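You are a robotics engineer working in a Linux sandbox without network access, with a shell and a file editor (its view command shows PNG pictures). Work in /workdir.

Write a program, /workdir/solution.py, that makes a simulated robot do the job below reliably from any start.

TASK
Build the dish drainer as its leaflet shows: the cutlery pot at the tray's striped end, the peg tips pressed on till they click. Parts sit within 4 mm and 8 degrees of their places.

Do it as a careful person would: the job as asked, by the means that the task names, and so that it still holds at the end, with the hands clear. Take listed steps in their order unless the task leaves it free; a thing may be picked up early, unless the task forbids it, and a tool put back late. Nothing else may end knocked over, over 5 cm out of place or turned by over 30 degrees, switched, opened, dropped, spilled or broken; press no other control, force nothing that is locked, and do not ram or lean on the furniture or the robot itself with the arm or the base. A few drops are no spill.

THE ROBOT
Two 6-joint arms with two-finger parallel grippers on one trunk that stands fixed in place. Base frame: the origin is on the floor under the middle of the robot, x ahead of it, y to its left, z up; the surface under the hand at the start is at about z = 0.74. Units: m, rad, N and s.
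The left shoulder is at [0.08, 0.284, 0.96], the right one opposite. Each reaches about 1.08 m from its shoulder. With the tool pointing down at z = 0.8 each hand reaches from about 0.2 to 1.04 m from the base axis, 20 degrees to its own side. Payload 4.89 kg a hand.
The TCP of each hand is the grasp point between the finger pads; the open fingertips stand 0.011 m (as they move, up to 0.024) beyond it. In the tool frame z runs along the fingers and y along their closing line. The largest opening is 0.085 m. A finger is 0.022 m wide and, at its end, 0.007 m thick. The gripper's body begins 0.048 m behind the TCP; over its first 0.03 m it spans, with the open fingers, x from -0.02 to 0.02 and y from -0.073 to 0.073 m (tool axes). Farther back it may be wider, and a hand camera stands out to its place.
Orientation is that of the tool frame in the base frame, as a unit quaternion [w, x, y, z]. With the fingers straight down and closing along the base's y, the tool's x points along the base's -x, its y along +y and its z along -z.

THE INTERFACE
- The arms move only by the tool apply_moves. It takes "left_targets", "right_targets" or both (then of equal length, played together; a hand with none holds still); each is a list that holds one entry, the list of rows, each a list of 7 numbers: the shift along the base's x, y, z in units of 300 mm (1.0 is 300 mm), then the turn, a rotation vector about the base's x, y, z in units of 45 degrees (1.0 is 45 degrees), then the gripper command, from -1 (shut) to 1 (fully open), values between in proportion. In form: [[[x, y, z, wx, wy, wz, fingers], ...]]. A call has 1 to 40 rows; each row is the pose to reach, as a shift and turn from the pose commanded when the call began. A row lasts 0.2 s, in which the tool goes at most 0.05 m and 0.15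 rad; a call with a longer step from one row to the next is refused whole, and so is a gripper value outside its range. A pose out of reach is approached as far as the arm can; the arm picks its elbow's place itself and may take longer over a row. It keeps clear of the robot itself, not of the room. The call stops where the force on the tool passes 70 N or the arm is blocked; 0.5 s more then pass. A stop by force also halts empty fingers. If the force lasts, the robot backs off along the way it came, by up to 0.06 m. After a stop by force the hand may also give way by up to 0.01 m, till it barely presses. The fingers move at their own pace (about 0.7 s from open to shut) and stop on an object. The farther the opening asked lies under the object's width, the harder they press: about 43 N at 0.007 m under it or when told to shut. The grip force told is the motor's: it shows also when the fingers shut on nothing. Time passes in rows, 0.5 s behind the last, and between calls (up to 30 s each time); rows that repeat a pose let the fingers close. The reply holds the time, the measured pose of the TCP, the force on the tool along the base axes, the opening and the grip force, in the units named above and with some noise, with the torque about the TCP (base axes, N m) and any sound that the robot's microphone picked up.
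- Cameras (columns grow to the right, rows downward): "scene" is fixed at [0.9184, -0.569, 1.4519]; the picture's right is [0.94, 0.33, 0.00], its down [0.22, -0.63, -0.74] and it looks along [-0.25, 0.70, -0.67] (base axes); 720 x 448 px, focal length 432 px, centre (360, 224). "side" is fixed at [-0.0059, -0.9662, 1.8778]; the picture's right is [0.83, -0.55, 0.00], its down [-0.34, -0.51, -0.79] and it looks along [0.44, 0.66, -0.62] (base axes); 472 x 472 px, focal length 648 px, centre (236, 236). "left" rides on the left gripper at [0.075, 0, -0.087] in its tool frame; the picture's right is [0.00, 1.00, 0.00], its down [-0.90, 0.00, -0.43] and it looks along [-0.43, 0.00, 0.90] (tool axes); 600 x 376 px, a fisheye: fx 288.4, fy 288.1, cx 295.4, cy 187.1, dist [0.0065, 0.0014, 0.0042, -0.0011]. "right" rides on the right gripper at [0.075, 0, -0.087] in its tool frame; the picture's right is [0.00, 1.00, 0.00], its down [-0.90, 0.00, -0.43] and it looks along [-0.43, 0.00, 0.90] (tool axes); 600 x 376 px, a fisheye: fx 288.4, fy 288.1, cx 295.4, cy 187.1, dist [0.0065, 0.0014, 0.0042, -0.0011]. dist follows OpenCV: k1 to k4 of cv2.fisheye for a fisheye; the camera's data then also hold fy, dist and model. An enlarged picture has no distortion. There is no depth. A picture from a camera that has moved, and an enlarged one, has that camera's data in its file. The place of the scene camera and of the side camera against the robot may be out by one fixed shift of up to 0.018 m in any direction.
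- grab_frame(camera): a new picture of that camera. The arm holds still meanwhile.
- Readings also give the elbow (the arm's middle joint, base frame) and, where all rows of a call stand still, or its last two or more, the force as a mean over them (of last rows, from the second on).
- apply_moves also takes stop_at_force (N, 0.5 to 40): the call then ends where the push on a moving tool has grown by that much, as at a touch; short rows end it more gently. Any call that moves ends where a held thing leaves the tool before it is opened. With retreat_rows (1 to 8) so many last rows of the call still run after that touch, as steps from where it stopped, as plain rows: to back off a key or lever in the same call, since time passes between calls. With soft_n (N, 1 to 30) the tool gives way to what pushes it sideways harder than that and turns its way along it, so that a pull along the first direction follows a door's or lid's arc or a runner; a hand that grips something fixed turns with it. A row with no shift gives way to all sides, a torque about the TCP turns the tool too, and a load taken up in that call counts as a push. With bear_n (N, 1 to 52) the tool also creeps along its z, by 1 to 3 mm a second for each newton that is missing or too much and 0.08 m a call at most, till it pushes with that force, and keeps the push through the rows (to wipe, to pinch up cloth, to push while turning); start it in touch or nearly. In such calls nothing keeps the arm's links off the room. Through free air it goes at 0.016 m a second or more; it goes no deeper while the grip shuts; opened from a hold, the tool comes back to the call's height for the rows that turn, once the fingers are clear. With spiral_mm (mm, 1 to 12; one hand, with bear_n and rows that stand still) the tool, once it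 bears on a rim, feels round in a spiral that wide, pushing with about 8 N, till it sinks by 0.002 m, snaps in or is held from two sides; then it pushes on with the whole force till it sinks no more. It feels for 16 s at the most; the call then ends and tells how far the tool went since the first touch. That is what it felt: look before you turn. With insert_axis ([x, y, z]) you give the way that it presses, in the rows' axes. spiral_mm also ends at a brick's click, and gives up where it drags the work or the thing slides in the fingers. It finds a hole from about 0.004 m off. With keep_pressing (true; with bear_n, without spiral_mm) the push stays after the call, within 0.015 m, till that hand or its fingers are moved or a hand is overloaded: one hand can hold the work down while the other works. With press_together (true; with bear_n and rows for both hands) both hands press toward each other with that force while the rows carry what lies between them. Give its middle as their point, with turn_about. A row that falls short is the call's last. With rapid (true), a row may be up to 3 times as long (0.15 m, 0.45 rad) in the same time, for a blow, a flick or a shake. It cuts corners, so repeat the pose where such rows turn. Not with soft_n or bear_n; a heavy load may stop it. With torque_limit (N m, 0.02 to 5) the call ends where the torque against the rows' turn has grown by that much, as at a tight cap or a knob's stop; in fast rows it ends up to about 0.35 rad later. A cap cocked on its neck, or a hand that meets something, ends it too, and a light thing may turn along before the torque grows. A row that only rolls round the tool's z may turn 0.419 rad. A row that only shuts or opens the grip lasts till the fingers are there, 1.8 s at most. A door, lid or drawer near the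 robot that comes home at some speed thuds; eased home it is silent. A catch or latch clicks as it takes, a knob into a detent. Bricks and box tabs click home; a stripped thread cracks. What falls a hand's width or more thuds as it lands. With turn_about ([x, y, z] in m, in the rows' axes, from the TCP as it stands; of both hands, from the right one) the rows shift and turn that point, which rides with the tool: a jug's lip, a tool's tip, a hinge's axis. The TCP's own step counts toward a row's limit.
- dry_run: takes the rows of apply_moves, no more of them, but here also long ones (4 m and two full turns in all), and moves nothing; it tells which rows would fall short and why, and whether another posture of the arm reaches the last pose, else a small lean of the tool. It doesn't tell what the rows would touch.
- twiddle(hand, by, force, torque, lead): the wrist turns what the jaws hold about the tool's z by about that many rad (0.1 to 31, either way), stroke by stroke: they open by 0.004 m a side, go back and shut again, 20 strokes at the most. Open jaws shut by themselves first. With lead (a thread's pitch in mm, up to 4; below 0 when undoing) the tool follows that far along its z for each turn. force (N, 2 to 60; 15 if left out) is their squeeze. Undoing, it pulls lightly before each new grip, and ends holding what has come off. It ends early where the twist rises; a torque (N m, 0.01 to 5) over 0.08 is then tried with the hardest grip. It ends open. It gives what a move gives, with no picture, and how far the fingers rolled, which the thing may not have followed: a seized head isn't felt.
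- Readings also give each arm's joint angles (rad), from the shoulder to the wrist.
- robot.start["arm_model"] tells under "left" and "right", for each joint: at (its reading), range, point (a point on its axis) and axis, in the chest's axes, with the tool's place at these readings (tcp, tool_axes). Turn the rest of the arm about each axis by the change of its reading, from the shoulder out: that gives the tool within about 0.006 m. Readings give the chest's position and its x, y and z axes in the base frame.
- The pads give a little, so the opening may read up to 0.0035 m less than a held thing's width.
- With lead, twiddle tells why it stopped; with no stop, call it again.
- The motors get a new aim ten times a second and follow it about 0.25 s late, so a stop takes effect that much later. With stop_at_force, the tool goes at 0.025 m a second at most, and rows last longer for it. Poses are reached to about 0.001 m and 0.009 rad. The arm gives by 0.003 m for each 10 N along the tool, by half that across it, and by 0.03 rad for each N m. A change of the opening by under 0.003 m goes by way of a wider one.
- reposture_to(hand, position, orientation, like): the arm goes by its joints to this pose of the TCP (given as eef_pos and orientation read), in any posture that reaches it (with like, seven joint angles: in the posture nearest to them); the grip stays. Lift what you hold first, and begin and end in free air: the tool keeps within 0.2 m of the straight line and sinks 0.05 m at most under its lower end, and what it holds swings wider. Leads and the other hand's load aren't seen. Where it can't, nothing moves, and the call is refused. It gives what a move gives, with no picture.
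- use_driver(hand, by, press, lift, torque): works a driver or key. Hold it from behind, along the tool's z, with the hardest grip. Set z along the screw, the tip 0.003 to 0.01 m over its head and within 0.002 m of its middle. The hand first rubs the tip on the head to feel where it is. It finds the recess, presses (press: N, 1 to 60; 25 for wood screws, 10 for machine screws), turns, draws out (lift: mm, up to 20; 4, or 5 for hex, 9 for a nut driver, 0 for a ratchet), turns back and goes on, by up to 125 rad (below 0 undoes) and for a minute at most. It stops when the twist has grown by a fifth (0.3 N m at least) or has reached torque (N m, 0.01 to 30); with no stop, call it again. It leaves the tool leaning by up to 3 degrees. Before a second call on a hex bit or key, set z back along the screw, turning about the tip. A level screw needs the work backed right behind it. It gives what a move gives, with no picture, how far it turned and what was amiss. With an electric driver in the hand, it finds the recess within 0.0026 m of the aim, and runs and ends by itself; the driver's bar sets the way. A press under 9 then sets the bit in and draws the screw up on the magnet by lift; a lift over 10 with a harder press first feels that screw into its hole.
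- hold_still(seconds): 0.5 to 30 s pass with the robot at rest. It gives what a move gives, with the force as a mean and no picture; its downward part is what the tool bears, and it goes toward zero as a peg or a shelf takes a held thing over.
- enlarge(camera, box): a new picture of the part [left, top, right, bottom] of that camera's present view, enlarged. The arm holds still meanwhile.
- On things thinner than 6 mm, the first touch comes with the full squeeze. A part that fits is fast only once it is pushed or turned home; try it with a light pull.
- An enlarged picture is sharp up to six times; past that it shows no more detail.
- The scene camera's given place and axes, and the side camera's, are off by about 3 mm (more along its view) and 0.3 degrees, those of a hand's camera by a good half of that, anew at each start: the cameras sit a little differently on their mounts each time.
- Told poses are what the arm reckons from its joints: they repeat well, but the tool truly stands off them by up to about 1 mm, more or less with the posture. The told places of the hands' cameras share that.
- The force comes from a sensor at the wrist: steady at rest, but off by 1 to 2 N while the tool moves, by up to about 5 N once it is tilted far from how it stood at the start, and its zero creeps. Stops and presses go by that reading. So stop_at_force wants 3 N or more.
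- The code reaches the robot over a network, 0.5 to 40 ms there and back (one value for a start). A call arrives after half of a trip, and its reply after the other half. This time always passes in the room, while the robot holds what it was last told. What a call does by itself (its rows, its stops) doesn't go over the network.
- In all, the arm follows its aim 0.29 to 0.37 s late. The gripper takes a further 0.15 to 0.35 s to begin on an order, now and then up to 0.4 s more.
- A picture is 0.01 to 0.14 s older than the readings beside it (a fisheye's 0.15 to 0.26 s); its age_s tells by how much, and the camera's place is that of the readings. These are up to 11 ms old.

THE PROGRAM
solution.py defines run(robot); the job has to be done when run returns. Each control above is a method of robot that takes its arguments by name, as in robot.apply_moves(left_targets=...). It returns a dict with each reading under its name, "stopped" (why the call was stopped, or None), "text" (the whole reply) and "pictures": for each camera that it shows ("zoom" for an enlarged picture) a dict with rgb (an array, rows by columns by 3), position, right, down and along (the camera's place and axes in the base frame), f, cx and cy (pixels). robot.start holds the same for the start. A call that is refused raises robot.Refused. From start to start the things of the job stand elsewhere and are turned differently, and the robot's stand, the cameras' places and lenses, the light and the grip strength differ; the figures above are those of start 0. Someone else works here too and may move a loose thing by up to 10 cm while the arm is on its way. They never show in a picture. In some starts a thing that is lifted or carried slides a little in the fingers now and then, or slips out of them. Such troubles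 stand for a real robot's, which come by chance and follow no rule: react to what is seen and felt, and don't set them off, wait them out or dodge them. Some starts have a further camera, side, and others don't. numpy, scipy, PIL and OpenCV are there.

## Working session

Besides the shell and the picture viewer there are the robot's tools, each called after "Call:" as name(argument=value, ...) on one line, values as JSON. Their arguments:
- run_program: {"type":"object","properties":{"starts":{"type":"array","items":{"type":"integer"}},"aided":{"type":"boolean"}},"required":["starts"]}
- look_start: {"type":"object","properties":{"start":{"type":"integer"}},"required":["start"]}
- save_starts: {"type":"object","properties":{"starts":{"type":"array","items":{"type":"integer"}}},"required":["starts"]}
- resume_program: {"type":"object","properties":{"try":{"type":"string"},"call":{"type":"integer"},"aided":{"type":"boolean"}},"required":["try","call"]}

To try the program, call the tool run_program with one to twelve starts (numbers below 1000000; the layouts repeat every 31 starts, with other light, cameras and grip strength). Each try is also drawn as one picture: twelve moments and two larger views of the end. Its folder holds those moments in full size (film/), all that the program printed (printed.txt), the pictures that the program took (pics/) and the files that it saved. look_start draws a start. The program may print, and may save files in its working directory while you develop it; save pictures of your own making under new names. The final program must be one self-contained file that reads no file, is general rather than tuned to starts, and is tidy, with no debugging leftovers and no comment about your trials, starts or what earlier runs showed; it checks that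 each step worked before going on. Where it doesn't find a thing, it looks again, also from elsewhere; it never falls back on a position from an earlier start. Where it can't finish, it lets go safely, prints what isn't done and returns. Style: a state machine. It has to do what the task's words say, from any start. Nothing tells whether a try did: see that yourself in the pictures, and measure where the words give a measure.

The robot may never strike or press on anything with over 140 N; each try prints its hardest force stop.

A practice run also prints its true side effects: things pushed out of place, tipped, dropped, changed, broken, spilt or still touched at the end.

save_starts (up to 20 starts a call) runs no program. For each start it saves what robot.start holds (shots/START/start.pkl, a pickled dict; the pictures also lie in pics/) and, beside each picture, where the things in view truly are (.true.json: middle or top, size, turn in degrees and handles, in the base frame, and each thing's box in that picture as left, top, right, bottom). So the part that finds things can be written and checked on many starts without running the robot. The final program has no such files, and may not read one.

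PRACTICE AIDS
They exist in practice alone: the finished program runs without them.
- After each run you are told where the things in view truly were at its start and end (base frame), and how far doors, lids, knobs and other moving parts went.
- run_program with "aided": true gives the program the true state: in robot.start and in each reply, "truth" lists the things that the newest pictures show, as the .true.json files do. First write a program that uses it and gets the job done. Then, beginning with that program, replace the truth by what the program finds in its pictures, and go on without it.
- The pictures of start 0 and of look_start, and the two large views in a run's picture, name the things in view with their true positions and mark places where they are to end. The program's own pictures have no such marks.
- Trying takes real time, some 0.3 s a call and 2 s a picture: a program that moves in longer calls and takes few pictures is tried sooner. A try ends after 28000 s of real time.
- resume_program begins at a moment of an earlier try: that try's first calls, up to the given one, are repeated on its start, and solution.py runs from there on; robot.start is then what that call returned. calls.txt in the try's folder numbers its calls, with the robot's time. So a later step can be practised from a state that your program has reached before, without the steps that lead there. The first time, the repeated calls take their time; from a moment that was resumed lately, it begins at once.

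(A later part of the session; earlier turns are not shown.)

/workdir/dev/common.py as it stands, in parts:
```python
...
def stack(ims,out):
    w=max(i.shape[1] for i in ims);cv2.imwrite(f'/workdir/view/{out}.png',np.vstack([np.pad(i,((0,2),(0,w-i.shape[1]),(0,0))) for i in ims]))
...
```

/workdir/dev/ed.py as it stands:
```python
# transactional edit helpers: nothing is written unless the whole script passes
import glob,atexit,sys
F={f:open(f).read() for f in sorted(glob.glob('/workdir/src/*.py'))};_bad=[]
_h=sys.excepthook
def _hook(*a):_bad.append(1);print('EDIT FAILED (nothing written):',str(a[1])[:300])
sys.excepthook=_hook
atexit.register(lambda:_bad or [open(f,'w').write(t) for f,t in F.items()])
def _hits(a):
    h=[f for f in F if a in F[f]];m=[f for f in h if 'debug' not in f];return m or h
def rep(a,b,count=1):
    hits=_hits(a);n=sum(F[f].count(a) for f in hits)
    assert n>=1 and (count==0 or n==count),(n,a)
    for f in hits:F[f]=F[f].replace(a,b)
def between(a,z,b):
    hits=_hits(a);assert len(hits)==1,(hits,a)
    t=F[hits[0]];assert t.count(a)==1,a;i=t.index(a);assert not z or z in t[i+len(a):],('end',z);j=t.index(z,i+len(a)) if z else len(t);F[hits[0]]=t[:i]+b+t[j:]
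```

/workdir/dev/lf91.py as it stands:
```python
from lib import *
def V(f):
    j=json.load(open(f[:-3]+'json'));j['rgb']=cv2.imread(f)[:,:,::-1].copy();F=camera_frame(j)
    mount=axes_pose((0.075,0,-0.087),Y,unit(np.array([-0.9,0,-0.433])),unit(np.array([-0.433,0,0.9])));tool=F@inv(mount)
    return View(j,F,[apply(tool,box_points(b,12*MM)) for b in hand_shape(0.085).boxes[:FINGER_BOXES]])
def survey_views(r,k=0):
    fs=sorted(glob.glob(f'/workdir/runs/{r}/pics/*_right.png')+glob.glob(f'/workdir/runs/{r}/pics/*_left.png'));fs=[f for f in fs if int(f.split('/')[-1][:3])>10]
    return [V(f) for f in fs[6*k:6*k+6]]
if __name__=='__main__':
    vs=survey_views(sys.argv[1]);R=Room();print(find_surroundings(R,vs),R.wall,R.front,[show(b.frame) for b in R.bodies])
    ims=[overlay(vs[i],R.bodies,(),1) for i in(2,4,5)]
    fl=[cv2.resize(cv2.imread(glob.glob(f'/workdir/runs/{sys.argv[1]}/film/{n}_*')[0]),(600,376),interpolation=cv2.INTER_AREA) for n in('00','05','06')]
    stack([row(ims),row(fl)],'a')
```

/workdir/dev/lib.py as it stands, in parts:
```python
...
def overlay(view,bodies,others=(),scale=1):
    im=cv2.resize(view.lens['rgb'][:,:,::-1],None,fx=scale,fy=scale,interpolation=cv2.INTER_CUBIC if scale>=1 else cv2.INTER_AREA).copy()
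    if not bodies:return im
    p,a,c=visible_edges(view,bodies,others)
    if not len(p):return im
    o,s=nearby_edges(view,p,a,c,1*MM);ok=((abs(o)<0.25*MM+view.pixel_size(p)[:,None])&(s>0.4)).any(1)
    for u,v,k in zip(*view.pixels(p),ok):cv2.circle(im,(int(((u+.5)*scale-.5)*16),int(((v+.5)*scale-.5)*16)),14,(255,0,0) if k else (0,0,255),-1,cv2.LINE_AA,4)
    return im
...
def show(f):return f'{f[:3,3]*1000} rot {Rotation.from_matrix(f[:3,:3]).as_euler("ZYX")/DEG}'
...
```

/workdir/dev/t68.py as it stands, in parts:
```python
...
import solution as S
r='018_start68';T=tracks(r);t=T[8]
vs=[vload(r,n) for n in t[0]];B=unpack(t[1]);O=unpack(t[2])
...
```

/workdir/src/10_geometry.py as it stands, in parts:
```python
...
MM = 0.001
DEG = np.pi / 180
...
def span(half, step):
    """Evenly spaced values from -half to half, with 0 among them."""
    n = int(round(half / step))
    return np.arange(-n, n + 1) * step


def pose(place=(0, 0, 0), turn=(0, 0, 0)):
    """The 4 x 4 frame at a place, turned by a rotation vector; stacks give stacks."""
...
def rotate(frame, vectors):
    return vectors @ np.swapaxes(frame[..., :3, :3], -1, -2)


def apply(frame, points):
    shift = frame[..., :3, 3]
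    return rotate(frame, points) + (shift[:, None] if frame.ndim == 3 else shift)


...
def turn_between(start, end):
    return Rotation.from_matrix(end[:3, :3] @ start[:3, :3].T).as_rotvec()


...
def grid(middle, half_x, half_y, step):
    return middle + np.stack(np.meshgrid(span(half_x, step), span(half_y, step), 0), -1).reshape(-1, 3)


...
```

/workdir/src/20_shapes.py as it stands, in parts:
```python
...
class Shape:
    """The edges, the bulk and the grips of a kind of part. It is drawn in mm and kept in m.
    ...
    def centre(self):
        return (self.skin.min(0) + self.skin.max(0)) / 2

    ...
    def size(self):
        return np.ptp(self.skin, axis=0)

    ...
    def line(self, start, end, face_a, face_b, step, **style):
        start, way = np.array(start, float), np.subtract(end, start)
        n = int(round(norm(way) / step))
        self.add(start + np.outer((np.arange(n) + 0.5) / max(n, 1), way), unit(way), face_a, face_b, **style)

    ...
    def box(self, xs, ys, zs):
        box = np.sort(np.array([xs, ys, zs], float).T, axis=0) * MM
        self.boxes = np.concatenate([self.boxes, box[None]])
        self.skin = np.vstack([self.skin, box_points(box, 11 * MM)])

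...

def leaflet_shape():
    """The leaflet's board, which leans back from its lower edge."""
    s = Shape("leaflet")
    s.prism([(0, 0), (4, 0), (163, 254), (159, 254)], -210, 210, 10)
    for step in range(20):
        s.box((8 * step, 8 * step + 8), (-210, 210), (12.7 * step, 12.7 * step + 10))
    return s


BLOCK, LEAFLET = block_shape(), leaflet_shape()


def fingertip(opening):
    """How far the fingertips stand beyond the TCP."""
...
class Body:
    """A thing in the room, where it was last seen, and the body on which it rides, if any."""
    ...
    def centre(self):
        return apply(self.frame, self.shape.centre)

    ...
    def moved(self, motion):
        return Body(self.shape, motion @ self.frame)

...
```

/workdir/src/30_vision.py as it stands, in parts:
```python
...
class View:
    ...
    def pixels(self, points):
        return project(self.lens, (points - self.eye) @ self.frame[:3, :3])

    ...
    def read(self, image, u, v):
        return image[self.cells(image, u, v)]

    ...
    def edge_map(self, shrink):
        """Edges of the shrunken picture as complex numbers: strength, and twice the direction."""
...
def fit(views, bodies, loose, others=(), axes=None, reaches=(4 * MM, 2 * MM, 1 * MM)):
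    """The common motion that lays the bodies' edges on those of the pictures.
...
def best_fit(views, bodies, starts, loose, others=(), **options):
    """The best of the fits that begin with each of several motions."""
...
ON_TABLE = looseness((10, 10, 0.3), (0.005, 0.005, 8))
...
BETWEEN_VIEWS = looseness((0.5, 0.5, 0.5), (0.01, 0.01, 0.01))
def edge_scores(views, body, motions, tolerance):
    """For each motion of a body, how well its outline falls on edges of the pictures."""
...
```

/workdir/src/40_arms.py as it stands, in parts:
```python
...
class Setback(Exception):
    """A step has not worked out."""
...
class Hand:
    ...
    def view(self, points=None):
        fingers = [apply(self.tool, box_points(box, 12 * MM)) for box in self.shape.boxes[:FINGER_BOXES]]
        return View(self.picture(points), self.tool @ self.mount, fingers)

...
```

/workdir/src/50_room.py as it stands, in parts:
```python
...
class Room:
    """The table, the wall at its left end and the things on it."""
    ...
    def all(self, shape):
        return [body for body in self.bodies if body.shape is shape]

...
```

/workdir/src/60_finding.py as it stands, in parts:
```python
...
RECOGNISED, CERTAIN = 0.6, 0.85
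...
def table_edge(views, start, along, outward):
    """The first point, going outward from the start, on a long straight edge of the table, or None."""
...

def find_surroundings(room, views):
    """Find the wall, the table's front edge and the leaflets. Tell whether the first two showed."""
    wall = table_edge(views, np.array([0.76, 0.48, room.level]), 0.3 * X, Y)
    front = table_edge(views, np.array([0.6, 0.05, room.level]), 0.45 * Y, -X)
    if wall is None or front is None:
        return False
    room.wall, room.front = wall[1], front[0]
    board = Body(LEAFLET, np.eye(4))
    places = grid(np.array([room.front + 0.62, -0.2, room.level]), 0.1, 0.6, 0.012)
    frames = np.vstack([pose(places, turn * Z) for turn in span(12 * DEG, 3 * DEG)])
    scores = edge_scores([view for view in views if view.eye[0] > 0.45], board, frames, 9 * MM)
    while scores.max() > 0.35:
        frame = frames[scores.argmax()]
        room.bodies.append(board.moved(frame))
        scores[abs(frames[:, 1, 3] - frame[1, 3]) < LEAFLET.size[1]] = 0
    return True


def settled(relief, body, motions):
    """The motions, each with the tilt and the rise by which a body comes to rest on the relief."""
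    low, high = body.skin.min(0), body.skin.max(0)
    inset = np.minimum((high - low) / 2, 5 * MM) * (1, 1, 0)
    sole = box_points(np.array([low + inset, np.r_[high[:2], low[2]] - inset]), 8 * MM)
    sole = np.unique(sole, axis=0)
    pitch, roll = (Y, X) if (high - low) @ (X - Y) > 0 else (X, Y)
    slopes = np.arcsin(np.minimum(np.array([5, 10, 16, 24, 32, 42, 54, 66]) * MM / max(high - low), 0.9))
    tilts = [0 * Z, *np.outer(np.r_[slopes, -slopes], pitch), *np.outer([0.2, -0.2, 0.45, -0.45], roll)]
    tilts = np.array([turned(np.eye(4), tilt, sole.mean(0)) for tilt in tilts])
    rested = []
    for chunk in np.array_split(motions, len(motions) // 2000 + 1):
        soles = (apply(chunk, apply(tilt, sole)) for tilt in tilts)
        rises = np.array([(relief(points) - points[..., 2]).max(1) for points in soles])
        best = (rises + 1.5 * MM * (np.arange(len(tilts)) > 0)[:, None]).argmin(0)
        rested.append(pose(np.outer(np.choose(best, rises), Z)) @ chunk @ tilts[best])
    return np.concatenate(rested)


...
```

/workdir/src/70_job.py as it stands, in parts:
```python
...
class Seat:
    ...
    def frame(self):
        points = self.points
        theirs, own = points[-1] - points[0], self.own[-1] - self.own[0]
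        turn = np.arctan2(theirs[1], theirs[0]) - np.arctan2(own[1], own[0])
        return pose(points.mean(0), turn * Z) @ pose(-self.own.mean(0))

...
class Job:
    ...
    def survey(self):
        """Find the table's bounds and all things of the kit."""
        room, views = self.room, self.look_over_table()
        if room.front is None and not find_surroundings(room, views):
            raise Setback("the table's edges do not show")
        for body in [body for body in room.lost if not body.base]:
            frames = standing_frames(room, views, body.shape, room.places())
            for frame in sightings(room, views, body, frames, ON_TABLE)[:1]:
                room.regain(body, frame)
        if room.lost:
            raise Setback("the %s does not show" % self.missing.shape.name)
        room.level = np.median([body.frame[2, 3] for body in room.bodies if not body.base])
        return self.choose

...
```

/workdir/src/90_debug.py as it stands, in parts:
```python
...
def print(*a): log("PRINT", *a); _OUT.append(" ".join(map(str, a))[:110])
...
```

View /workdir/view/a.png

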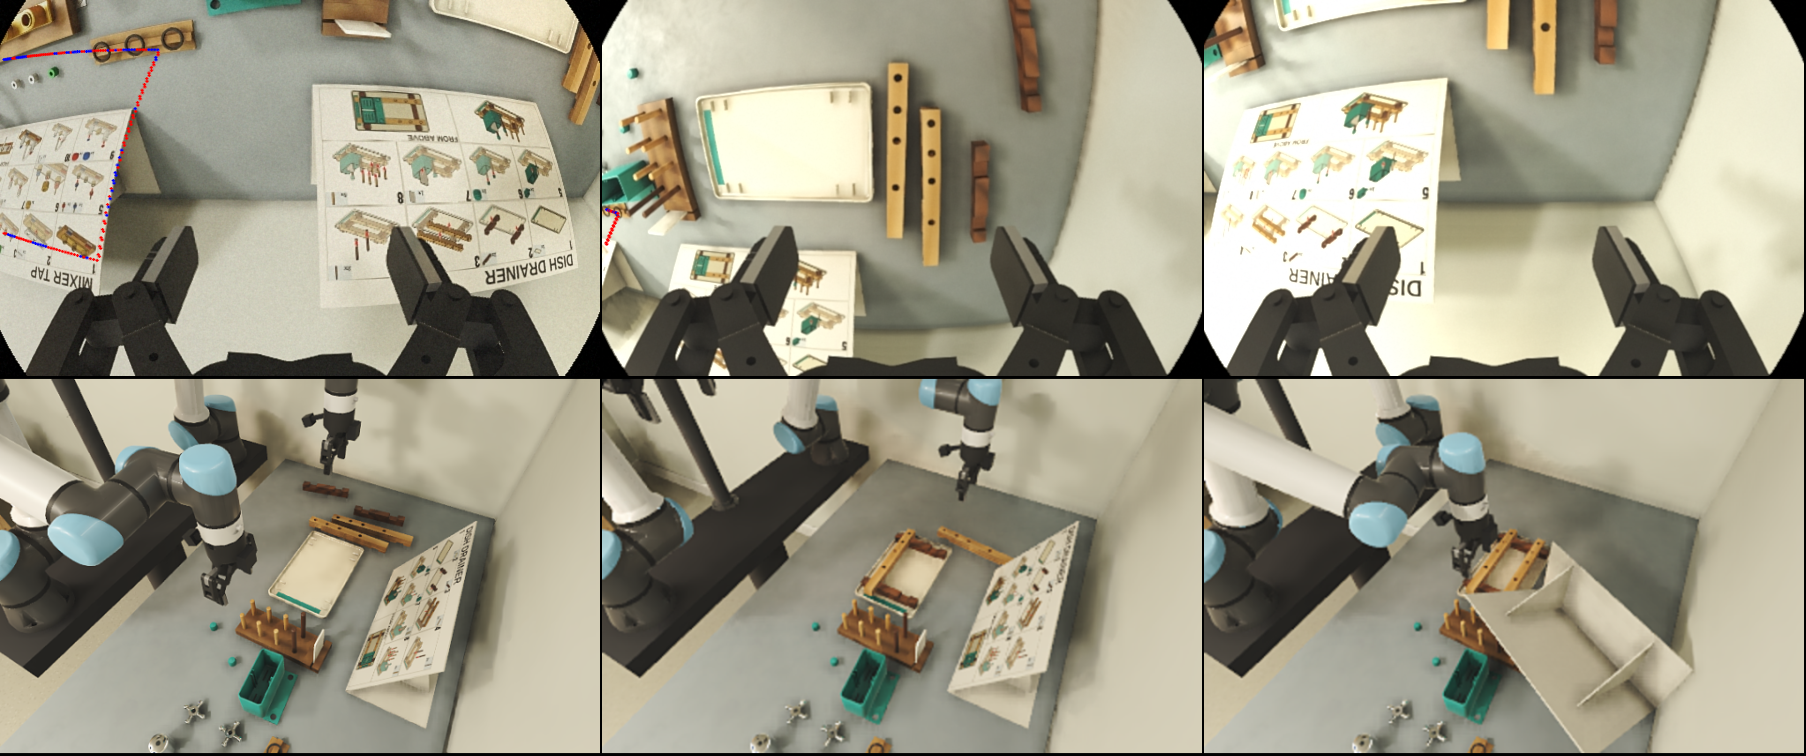

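```bash
cd /workdir/dev && cat > lfmoved.py <<'E'
import glob,cv2,numpy as np,sys
ims=[]
for d in sorted(glob.glob('/workdir/runs/%s_start*'%sys.argv[1])+glob.glob('/workdir/runs/%s_start*'%sys.argv[2]),key=lambda d:int(d.split('start')[1])):
    fs=sorted(glob.glob(d+'/film/*.png'));a,b=(cv2.imread(f,0) for f in(fs[0],fs[-1]))
    im=cv2.resize(np.dstack([b,b,a]),(300,187),interpolation=cv2.INTER_AREA);cv2.putText(im,d.split('start')[1],(4,16),0,0.55,(0,255,0),2);ims.append(im)
ims+=[0*ims[0]]*(-len(ims)%6)
cv2.imwrite('/workdir/view/a.png',np.vstack([np.hstack(ims[i:i+6]) for i in range(0,len(ims),6)]))
E
python lfmoved.py 019 020
cat > lfall.py <<'E'
from lf91 import *
rs=sorted((d.split('/')[-1] for d in glob.glob('/workdir/runs/0*_start*') if d.split('/')[-1][:3] in('014','016','017','018','019','020')),key=lambda d:int(d.split('start')[1]))
if __name__=='__main__':
  for r in rs[int(sys.argv[1])::2]:
    vs=survey_views(r);R=Room();find_surroundings(R,vs);s=int(r.split('start')[1])
    print(s%31,s,'w%.0f f%.0f'%(R.wall*1e3,R.front*1e3),*['(%.0f,%.0f,%.0f)'%(*b.frame[:2,3]*1e3,turn_between(np.eye(4),b.frame)[2]/DEG) for b in R.bodies],flush=True)
E
(OMP_NUM_THREADS=1 python lfall.py 0 > /tmp/l0.txt & OMP_NUM_THREADS=1 python lfall.py 1 > /tmp/l1.txt; wait); cat /tmp/l0.txt /tmp/l1.txt | sort -n -k1 -k2 | awk '{k=$1;$1="";if(k!=p||NR==1)printf "\n%s:",k;p=k;printf "%s |",$0}'
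```

```text
0: 31 w692 f380 (1000,160,-3) | 62 w696 f382 (1002,160,0) (1026,-644,0) | 93 w692 f380 (1012,172,-3) (1024,-644,0) |
1: 32 w642 f184 (828,76,3) | 63 w648 f186 (818,88,0) | 94 w646 f182 (826,76,3) |
2: 33 w594 f332 (964,40,6) | 64 w600 f332 (964,40,6) | 95 w596 f330 |
3: 34 w596 f432 (1064,40,0) | 65 w598 f432 (1064,40,0) | 96 w594 f432 (1064,40,3) |
4: 35 w646 f282 (902,208,-3) | 66 w644 f280 (900,208,0) | 97 w644 f284 (904,220,-3) |
5: 36 w592 f434 (1078,4,0) | 67 w600 f434 (1078,4,0) | 98 w596 f434 (1078,4,-3) |
6: 37 w602 f232 (756,-668,-3) (852,40,0) | 68 w598 f232 (864,40,0) | 99 w596 f232 (852,28,3) (756,-668,-9) |
7: 38 w594 f432 (1052,112,0) | 69 w598 f434 (1066,124,0) | 100 w592 f436 (1068,124,-3) |
8: 39 w642 f334 (978,172,-3) | 70 w644 f332 (964,172,-3) |
9: 40 w642 f432 (1052,124,0) (1076,-704,0) | 71 w648 f432 (1052,124,0) |
10: 41 w592 f434 (1066,112,6) | 72 w598 f432 (1064,112,3) |
11: 42 w696 f330 (950,112,-3) | 73 w694 f330 (950,112,-6) |
12: 43 w598 f384 (1040,88,0) | 74 w598 f380 (1036,88,0) |
13: 44 w594 f330 (926,-44,9) | 75 w596 f330 (926,-44,9) |
14: 45 w594 f432 (1064,100,3) | 76 w598 f434 (1066,100,6) (1090,-752,3) |
15: 46 w598 f332 (964,16,3) | 77 w598 f330 (962,16,3) |
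16: 47 w696 f330 (962,244,6) | 78 w694 f334 (966,244,6) |
17: 48 w592 f432 (1076,64,0) | 79 w594 f432 (1076,52,0) |
18: 49 w694 f382 (1014,148,-3) | 80 w694 f382 (1014,148,-3) |
19: 50 w644 f382 (1002,184,-6) | 81 w646 f380 (1000,184,-6) |
20: 51 w594 f232 (864,100,0) (768,-680,-12) | 82 w596 f234 (878,112,0) (770,-680,-12) |
21: 52 w598 f330 (950,-20,3) | 83 w596 f330 (854,-692,0) (950,-20,3) |
22: 53 w598 f330 | 84 w590 f332 (964,16,-6) |
23: 54 w600 f234 (758,-668,-3) (830,16,-3) | 85 w594 f230 (826,16,-6) (754,-668,-3) |
24: 55 w648 f284 (904,52,9) | 86 w642 f282 (902,52,6) |
25: 56 w594 f482 (1126,-20,0) | 87 w598 f480 (1124,-20,3) (1136,-752,0) |
26: 57 w598 f382 (1026,136,3) | 88 w590 f380 (1024,136,3) |
27: 58 w596 f432 (1052,64,3) | 89 w596 f434 (1054,64,3) |
28: 59 w648 f182 (814,64,0) | 90 w644 f186 (818,64,0) |
29: 29 w594 f230 (754,-668,-3) (850,-20,3) | 60 w598 f234 (854,-32,3) | 91 w596 f230 (754,-668,-9) |
30: 30 w594 f334 (942,100,-3) | 61 w596 f330 (938,112,-3) (854,-680,0) | 92 w592 f332 (940,112,-3) |
```

View /workdir/view/a.png

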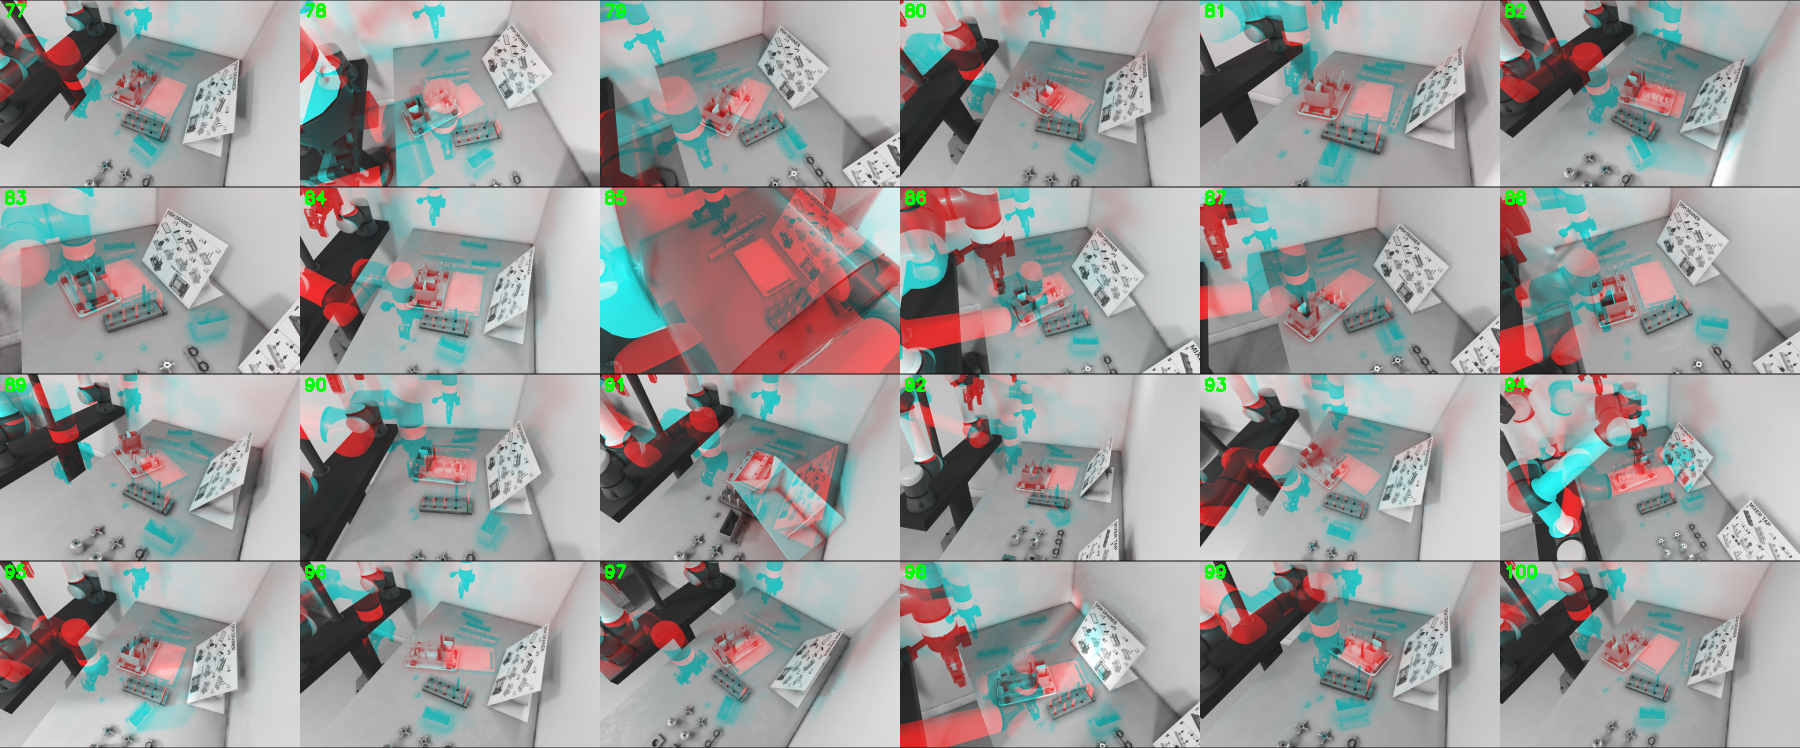

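```bash
cd /workdir/dev && cat > lfgeo.py <<'E'
from lfall import *
from scipy.optimize import minimize
def board(w,l,lean,z0=0):
    s=Shape('leaflet');d=np.array([np.sin(lean*DEG),0,np.cos(lean*DEG)]);n=np.cross(d,Y);n=-n*np.sign(n[0])
    c=[z0*Z-w/2*Y,z0*Z+w/2*Y,z0*Z+w/2*Y+l*d,z0*Z-w/2*Y+l*d]
    for i in range(4):s.line(c[i-1],c[i],n,n,8)
    s.box((0,1),(0,1),(-5,-4));return s
def score(vs,s,F,sh):
    P=apply(F,s.edges[:,:3]);A=rotate(F,s.edges[:,3:6]);t=0;n=0
    for v in vs:
        u,w=v.pixels(P);u2,w2=v.pixels(P+A*MM);way=(u2-u)+1j*(w2-w)+1e-9;m=v.edge_map(sh);ok=v.read(v.free,u,w)
        uu,ww=np.float32((u+.5)/sh-.5)[None],np.float32((w+.5)/sh-.5)[None]
        e=cv2.remap(np.float32(m.real),uu,ww,1)[0]+1j*cv2.remap(np.float32(m.imag),uu,ww,1)[0];t+=((e*way.conj()/way).real*ok).sum();n+=ok.sum()
    return t/n
ims=[]
for r in ['018_start68','020_start90','019_start82','019_start85','020_start97','016_start44','020_start92','019_start87']:
    vs=survey_views(r);R=Room();find_surroundings(R,vs);b=[b for b in R.bodies if b.frame[1,3]>-0.3][0];vv=[v for v in vs if v.eye[0]>0.45]
    p=np.r_[b.frame[:2,3]*1e3,turn_between(np.eye(4),b.frame)[2]/DEG,420,300,32]
    for sh in(4,2,1):
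        f=lambda p:-score(vv,board(*p[3:]),pose((p[0]*MM,p[1]*MM,0.74),p[2]*DEG*Z),sh)
        o=minimize(f,p,method='Nelder-Mead',options=dict(initial_simplex=np.vstack([p,p+np.diag([3,3,1,4,4,1])*sh]),maxfev=300));p=o.x
    print(r,p,'%.2f'%-o.fun)
    B=Body(board(*p[3:]),pose((p[0]*MM,p[1]*MM,0.74),p[2]*DEG*Z));ims.append(overlay(vs[5],[B],(),0.75))
stack([row(ims[:4]),row(ims[4:])],'a')
E
OMP_NUM_THREADS=1 python lfgeo.py
```

```text
018_start68 [863.09  36.64   2.06 420.29 303.26  28.81] 0.60
020_start90 [820.74  61.41  -0.15 421.91 303.3   29.12] 0.67
019_start82 [876.5  101.46   1.35 421.12 303.33  28.97] 0.67
019_start85 [828.56  19.36  -4.66 419.35 303.71  28.18] 0.61
020_start97 [903.38 208.24  -0.93 420.59 303.32  27.96] 0.66
016_start44 [926.22 -35.81   7.05 421.36 305.74  28.75] 0.70
020_start92 [944.15 106.99  -2.26 419.46 304.95  28.48] 0.66
019_start87 [1121.83  -22.78    1.31  421.14  328.88   26.39] 0.75
```

View /workdir/view/a.png

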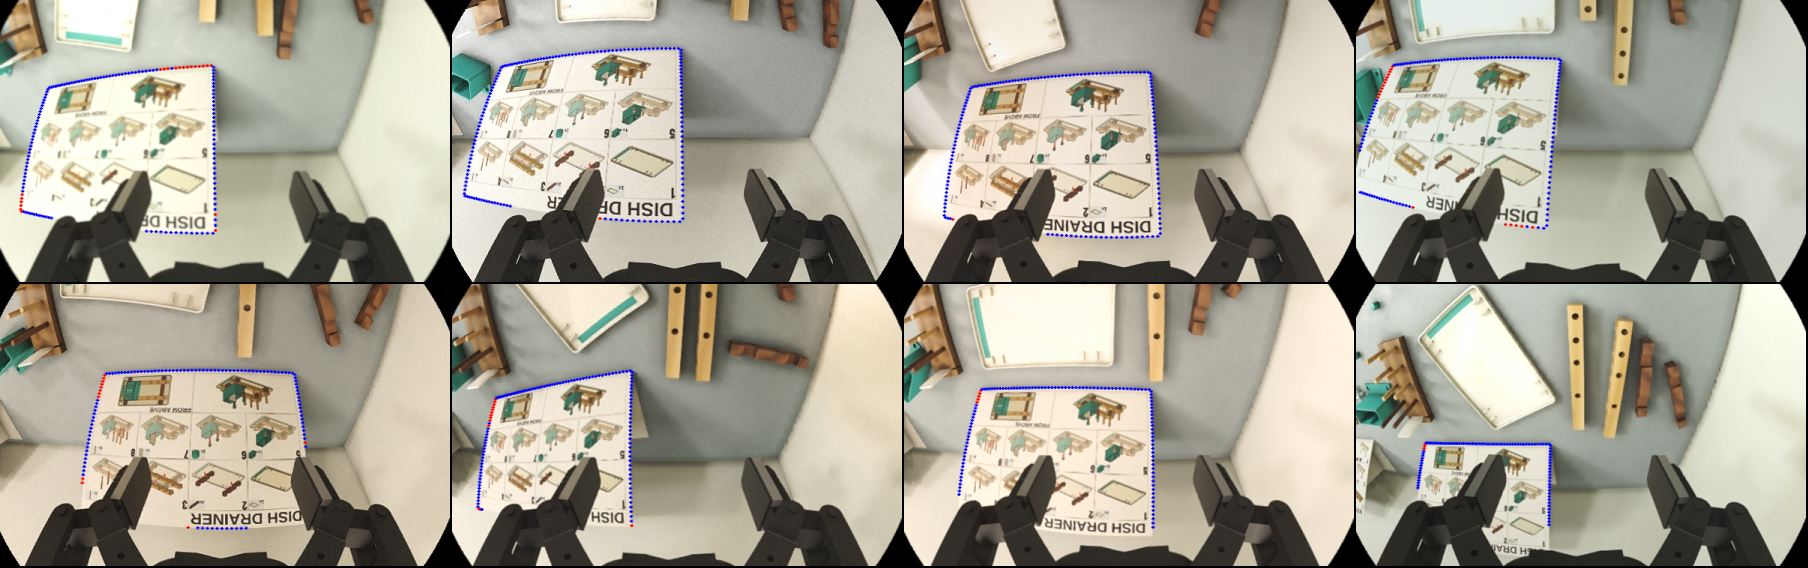

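```bash
cd /workdir/dev && python - <<'E'
from ed import *
between('def leaflet_shape():','BLOCK, LEAFLET =','''def leaflet_shape():
    """The leaflet's loose stand: a board that leans back from its lower edge, over a foot."""
    s = Shape("leaflet")
    corners = [(0, -210, 0), (0, 210, 0), (145, 210, 266), (145, -210, 266)]
    for i, corner in enumerate(corners):
        s.line(corners[i - 1], corner, -X, Z, 10)
    for step in range(19):
        s.box((7.63 * step + 2, 7.63 * step + 10), (-210, 210), (14 * step, 14 * step + 11))
    s.box((2, 170), (-210, 210), (0, 3))
    return s


''')
between('def find_surroundings(','def settled(','''def find_leaflets(views, middle):
    """The leaflets that stand in a row near a point at the back of the table."""
    board, places = Body(LEAFLET, np.eye(4)), grid(middle, 0.1, 0.6, 0.012)
    frames = np.vstack([pose(places, turn * Z) for turn in span(12 * DEG, 2 * DEG)])
    scores, fits, boards = edge_scores(views, board, frames, 9 * MM), [], []
    for _ in range(24):
        frame = frames[scores.argmax()]
        scores[norm((frames - frame)[:, :3, 3], axis=1) < 0.04] = 0
        fits.append(best_fit(views, [board], [frame], ON_TABLE, reaches=(14 * MM, 9 * MM, 5 * MM, 3 * MM)))
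    for found in sorted(fits, key=lambda found: -found.share):
        there = board.moved(found.motion)
        if found.share > RECOGNISED and all(norm(there.centre - other.centre) > LEAFLET.size[1] for other in boards):
            boards.append(there)
            there.share = found.share, found.seen
    return boards


def find_surroundings(room, views):
    """Find the wall, the table's front edge and the leaflets, of which one is behind the kit."""
    wall = table_edge(views, np.array([0.76, 0.48, room.level]), 0.3 * X, Y)
    front = table_edge(views, np.array([0.6, 0.05, room.level]), 0.45 * Y, -X)
    if wall is None or front is None:
        raise Setback("the table's edges do not show")
    leaflets = find_leaflets([view for view in views if view.eye[0] > 0.45], front + (0.62, -0.25, 0))
    if not any(leaflet.centre[1] > -0.3 for leaflet in leaflets):
        raise Setback("the leaflet does not show")
    room.wall, room.front = wall[1], front[0]
    room.bodies += leaflets


''')
rep('''        if room.front is None and not find_surroundings(room, views):
            raise Setback("the table's edges do not show")
''','''        if room.front is None:
            find_surroundings(room, views)
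''')
E
cat > lfall.py <<'E'
from lf91 import *
import time
rs=sorted((d.split('/')[-1] for d in glob.glob('/workdir/runs/0*_start*') if int(d.split('/')[-1][:3]) in(14,16,17,18,19,20,21,22,23)),key=lambda d:int(d.split('start')[1]))
if __name__=='__main__':
  for r in rs[int(sys.argv[1])::2]:
    vs=survey_views(r);R=Room();s=int(r.split('start')[1]);t=time.time()
    try:find_surroundings(R,vs)
    except Setback as e:print(s%31,s,'FAIL',e);continue
    print(s%31,s,*['(%.0f,%.0f,%.0f %.0f%%)'%(*b.frame[:2,3]*1e3,turn_between(np.eye(4),b.frame)[2]/DEG,100*getattr(b,'share',[0])[0]) for b in R.bodies],flush=True)
  print(99,'%.1fs'%(time.time()-t))
E
cat > lfall.sh <<'E'
(OMP_NUM_THREADS=1 python lfall.py 0 > /tmp/l0.txt & OMP_NUM_THREADS=1 python lfall.py 1 > /tmp/l1.txt; wait); cat /tmp/l0.txt /tmp/l1.txt | sort -n -k1 -k2 | awk '{k=$1;$1="";if(k!=p||NR==1)printf "\n%s:",k;p=k;printf "%s |",$0}'
E
bash lfall.sh
```

```text
0: 31 (1008,166,-4 92%) (1032,-641,-0 84%) | 62 (1010,170,-4 91%) (1034,-640,-0 86%) | 93 (1009,167,-4 91%) (1031,-640,-0 90%) |
1: 32 (834,-691,-0 92%) (828,81,3 82%) | 63 (832,-689,-0 84%) (829,85,2 74%) | 94 (825,81,2 86%) (833,-693,1 78%) |
2: 33 (970,45,5 96%) (982,-743,-0 92%) | 64 (969,45,5 94%) (985,-741,0 89%) | 95 (967,43,5 91%) (985,-742,0 83%) |
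3: 34 (1066,40,-0 99%) (1082,-741,-0 92%) | 65 (1085,-739,0 86%) (1069,39,-1 73%) | 96 (1083,-742,-0 95%) (1067,41,-0 92%) |
4: 35 (930,-692,0 86%) (901,207,0 72%) | 66 (930,-691,-0 95%) (899,208,-1 93%) | 97 (931,-689,-0 97%) (903,208,-1 95%) |
5: 36 (1085,-743,-0 89%) (1078,6,0 75%) | 67 (1083,6,-0 87%) (1086,-746,-0 77%) | 98 (1082,-741,-0 92%) (1080,6,-1 80%) |
6: 37 (882,-741,0 83%) (863,38,2 67%) | 68 (864,37,2 85%) (881,-741,0 83%) | 99 (881,-743,-0 79%) (864,35,2 70%) |
7: 38 (1087,-748,0 91%) (1066,122,-2 75%) | 69 (1083,-740,-0 83%) (1064,124,-2 62%) | 100 (1088,-747,-0 91%) (1069,122,-3 76%) |
8: 39 (986,-690,-0 92%) (980,171,-2 92%) | 70 (978,172,-2 93%) (987,-691,0 87%) |
9: 40 (1083,-694,-1 90%) (1057,132,-1 87%) | 71 (1087,-696,-0 91%) (1060,133,-2 85%) |
10: 41 (1070,111,4 81%) (1086,-743,-1 74%) | 72 (1085,-747,-1 88%) (1071,112,5 70%) |
11: 42 (983,-642,0 95%) (953,111,-3 91%) | 73 (980,-640,-0 94%) (955,112,-4 81%) |
12: 43 (1036,-746,-0 94%) (1039,86,0 79%) | 74 (1035,86,0 86%) (1035,-745,0 80%) |
13: 44 (926,-36,7 96%) (983,-742,-0 93%) | 75 (926,-35,7 90%) (985,-743,0 89%) |
14: 45 (1084,-740,0 95%) (1065,99,5 90%) | 76 (1083,-738,0 93%) (1066,101,5 92%) |
15: 46 (963,17,3 91%) (984,-743,0 78%) | 77 (981,-745,-0 84%) (962,17,3 69%) |
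16: 47 (979,-639,0 95%) (962,244,5 82%) | 78 (987,-641,-0 73%) (969,247,4 72%) |
17: 48 (1077,60,0 98%) (1084,-740,0 95%) | 79 (1083,-747,-0 93%) (1078,59,0 89%) |
18: 49 (1022,153,-4 95%) (1033,-641,-0 81%) | 80 (1033,-642,-0 85%) (1022,153,-4 85%) |
19: 50 FAIL the leaflet does not show | 81 FAIL the leaflet does not show |
20: 51 (873,101,1 85%) (875,-738,-0 85%) | 82 (877,102,1 94%) (883,-743,-0 91%) |
21: 52 (981,-743,-0 94%) (950,-23,6 76%) | 83 (985,-741,1 82%) (949,-23,6 68%) |
22: 53 (967,24,-5 95%) (984,-737,0 94%) | 84 (966,20,-4 91%) (986,-742,1 88%) |
23: 54 FAIL the leaflet does not show | 85 (828,19,-5 89%) (881,-740,0 77%) |
24: 55 (931,-691,0 93%) (905,54,8 76%) | 86 (908,53,8 91%) (932,-690,0 82%) |
25: 56 (1124,-19,1 92%) (1132,-732,-1 84%) | 87 (1133,-743,0 92%) (1122,-23,1 90%) |
26: 57 (1030,-738,-0 93%) (1027,136,2 92%) | 88 (1025,133,3 90%) (1033,-744,-0 89%) |
27: 58 (1046,59,3 90%) (1083,-744,0 89%) | 89 (1082,-743,-0 92%) (1050,60,3 91%) |
28: 59 (818,64,-0 80%) (833,-691,0 77%) | 90 (821,62,-0 83%) (835,-691,0 81%) |
29: 29 (884,-742,0 94%) (846,-25,2 73%) | 60 (852,-25,2 87%) (883,-742,-0 85%) | 91 (848,-25,2 87%) (879,-742,-0 82%) |
30: 30 (946,106,-2 96%) (985,-744,0 96%) | 61 (943,108,-3 89%) (985,-745,0 82%) | 92 (944,107,-2 97%) (984,-743,-0 95%) |
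99: 2.0s | 2.2s |
```

```bash
cd /workdir/dev && cat > lf2.py <<'E'
from lf91 import *
ims=[]
for r,p in [('016_start50',(1002,184,-6)),('019_start81',(1002,184,-6)),('017_start54',(828,19,-5)),('018_start69',(1064,124,-2))]:
    vs=[v for v in survey_views(r) if v.eye[0]>0.45];b=Body(LEAFLET,np.eye(4));F=pose((p[0]*MM,p[1]*MM,0.74),p[2]*DEG*Z)
    f=best_fit(vs,[b],[F],ON_TABLE,reaches=(14*MM,9*MM,5*MM,3*MM));B=b.moved(f.motion);print(r,len(vs),'%.2f'%f.share,f.seen,show(f.motion),[('%.2f'%g.share,g.seen) for g in (fit([v],[B],ON_TABLE,reaches=(5*MM,3*MM)) for v in vs)])
    ims.append(row([overlay(v,[B],(),0.75) for v in vs]))
stack(ims,'a')
E
OMP_NUM_THREADS=1 python lf2.py
```

```text
016_start50 4 0.54 212 [998.26 175.18 739.87] rot [-5.59  0.   -0.  ] [('0.59', 5), ('0.85', 85), ('0.98', 39), ('0.66', 80)]
019_start81 4 0.44 212 [997.38 180.11 740.23] rot [-6.43 -0.    0.  ] [('0.32', 6), ('0.52', 86), ('0.98', 39), ('0.68', 80)]
017_start54 4 0.57 339 [831.41  23.68 739.76] rot [-4.54  0.    0.  ] [('0.75', 55), ('0.76', 116), ('1.00', 55), ('0.86', 112)]
018_start69 4 0.62 194 [1063.88  123.59  739.99] rot [-2.07  0.    0.  ] [('0.88', 8), ('0.84', 78), ('0.77', 33), ('0.92', 78)]
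```

View /workdir/view/a.png

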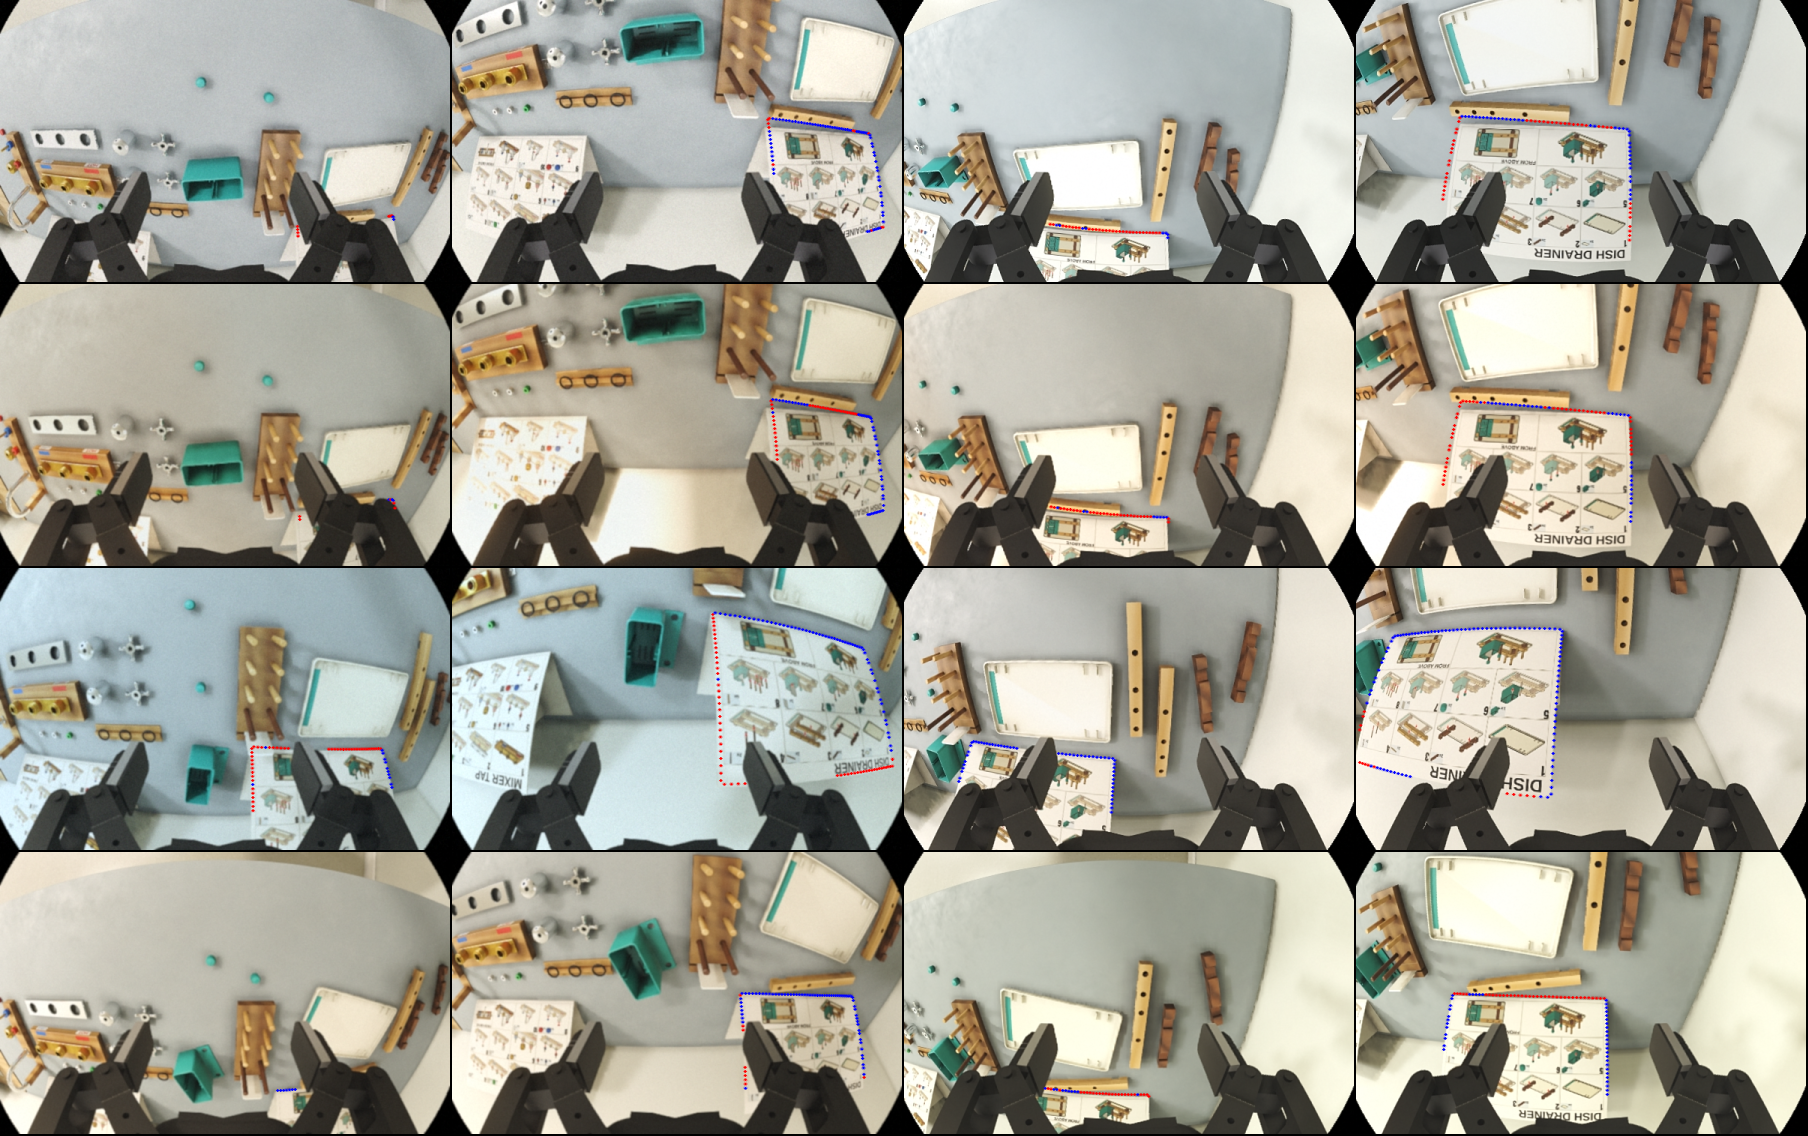

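```bash
cd /workdir/dev && python - <<'E'
from ed import *
between('def find_leaflets(','def settled(','''def find_leaflet(views, near):
    """The leaflet that stands somewhere near a point at the back of the table, or None."""
    board, places, found = Body(LEAFLET, np.eye(4)), grid(near, 0.1, 0.3, 8 * MM), []
    frames = np.vstack([pose(places, turn * Z) for turn in span(12 * DEG, 2 * DEG)])
    scores = edge_scores(views, board, frames, 7 * MM)
    for _ in range(16):
        frame = frames[scores.argmax()]
        scores[norm((frames - frame)[:, :2, 3] / (12 * MM, 30 * MM), axis=1) < 1] = 0
        there = board.moved(frame)
        there = there.moved(fit(views, [there], ON_TABLE, reaches=(10 * MM, 6 * MM, 4 * MM)).motion)
        fits = [fit([view], [there], 3 * BETWEEN_VIEWS, reaches=(4 * MM, 3 * MM)) for view in views]
        found.append((sum(one.share * one.seen for one in fits) / (sum(one.seen for one in fits) + 15), there))
    share, there = max(found, key=lambda sighting: sighting[0])
    there.share = share, max([0] + [s for s, b in found if norm(b.centre - there.centre) > 0.02])
    return there if share > RECOGNISED else None


def find_surroundings(room, views):
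    """Find the wall, the table's front edge, the kit's leaflet and any other beside it."""
    wall = table_edge(views, np.array([0.76, 0.48, room.level]), 0.3 * X, Y)
    front = table_edge(views, np.array([0.6, 0.05, room.level]), 0.45 * Y, -X)
    if wall is None or front is None:
        raise Setback("the table's edges do not show")
    views = [view for view in views if view.eye[0] > 0.45]
    own, other = (find_leaflet(views, np.array([front[0] + 0.62, wall[1] - y, room.level])) for y in (0.55, 1.3))
    if not own:
        raise Setback("the leaflet does not show")
    room.wall, room.front = wall[1], front[0]
    room.bodies += [own, other] if other else [own]


''')
E
sed -i "s/'(%.0f,%.0f,%.0f %.0f%%)'%(\*b.frame\[:2,3\]\*1e3,turn_between(np.eye(4),b.frame)\[2\]\/DEG,100\*getattr(b,'share',\[0\])\[0\])/'(%.0f,%.0f %.0f:%.0f)'%(*b.frame[:2,3]*1e3,*100*np.array(getattr(b,'share',[0,0])))/" lfall.py; bash lfall.sh > /tmp/lf.txt; python - <<'E'
import re,numpy as np
own=[];oth=[]
for l in open('/tmp/lf.txt'):
    if 'FAIL' in l or l.startswith('99'):print(l.strip())
    g=np.array([list(map(float,m)) for m in re.findall(r'\((-?\d+),(-?\d+) (\d+):(\d+)\)',l)]).reshape(-1,4)
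    a,b=g[g[:,1]>-300],g[g[:,1]<-300];own+=list(a);oth+=list(b)
    if len(a) and (np.ptp(a[:,:2],axis=0).max()>8 or (len(b) and np.ptp(b[:,:2],axis=0).max()>15)):print(l.strip())
own,oth=np.array(own),np.array(oth)
for n,x in(('own',own),('other',oth)):print(n,len(x),'share',np.sort(x[:,2])[:8],'rival',np.sort(x[:,3])[-6:],'margin',np.sort(x[:,2]-x[:,3])[:6])
E
```

```text
25: 56 (1124,-12 88:54) (1131,-731 81:61) | 87 (1122,-23 86:49) (1133,-743 83:73) |
99: 3.7s | 3.9s |
own 72 share [75. 78. 79. 79. 80. 81. 82. 83.] rival [67. 68. 68. 71. 74. 75.] margin [15. 15. 16. 17. 17. 20.]
other 72 share [66. 71. 71. 75. 76. 76. 77. 77.] rival [67. 67. 67. 67. 70. 73.] margin [10. 13. 14. 14. 19. 19.]
```

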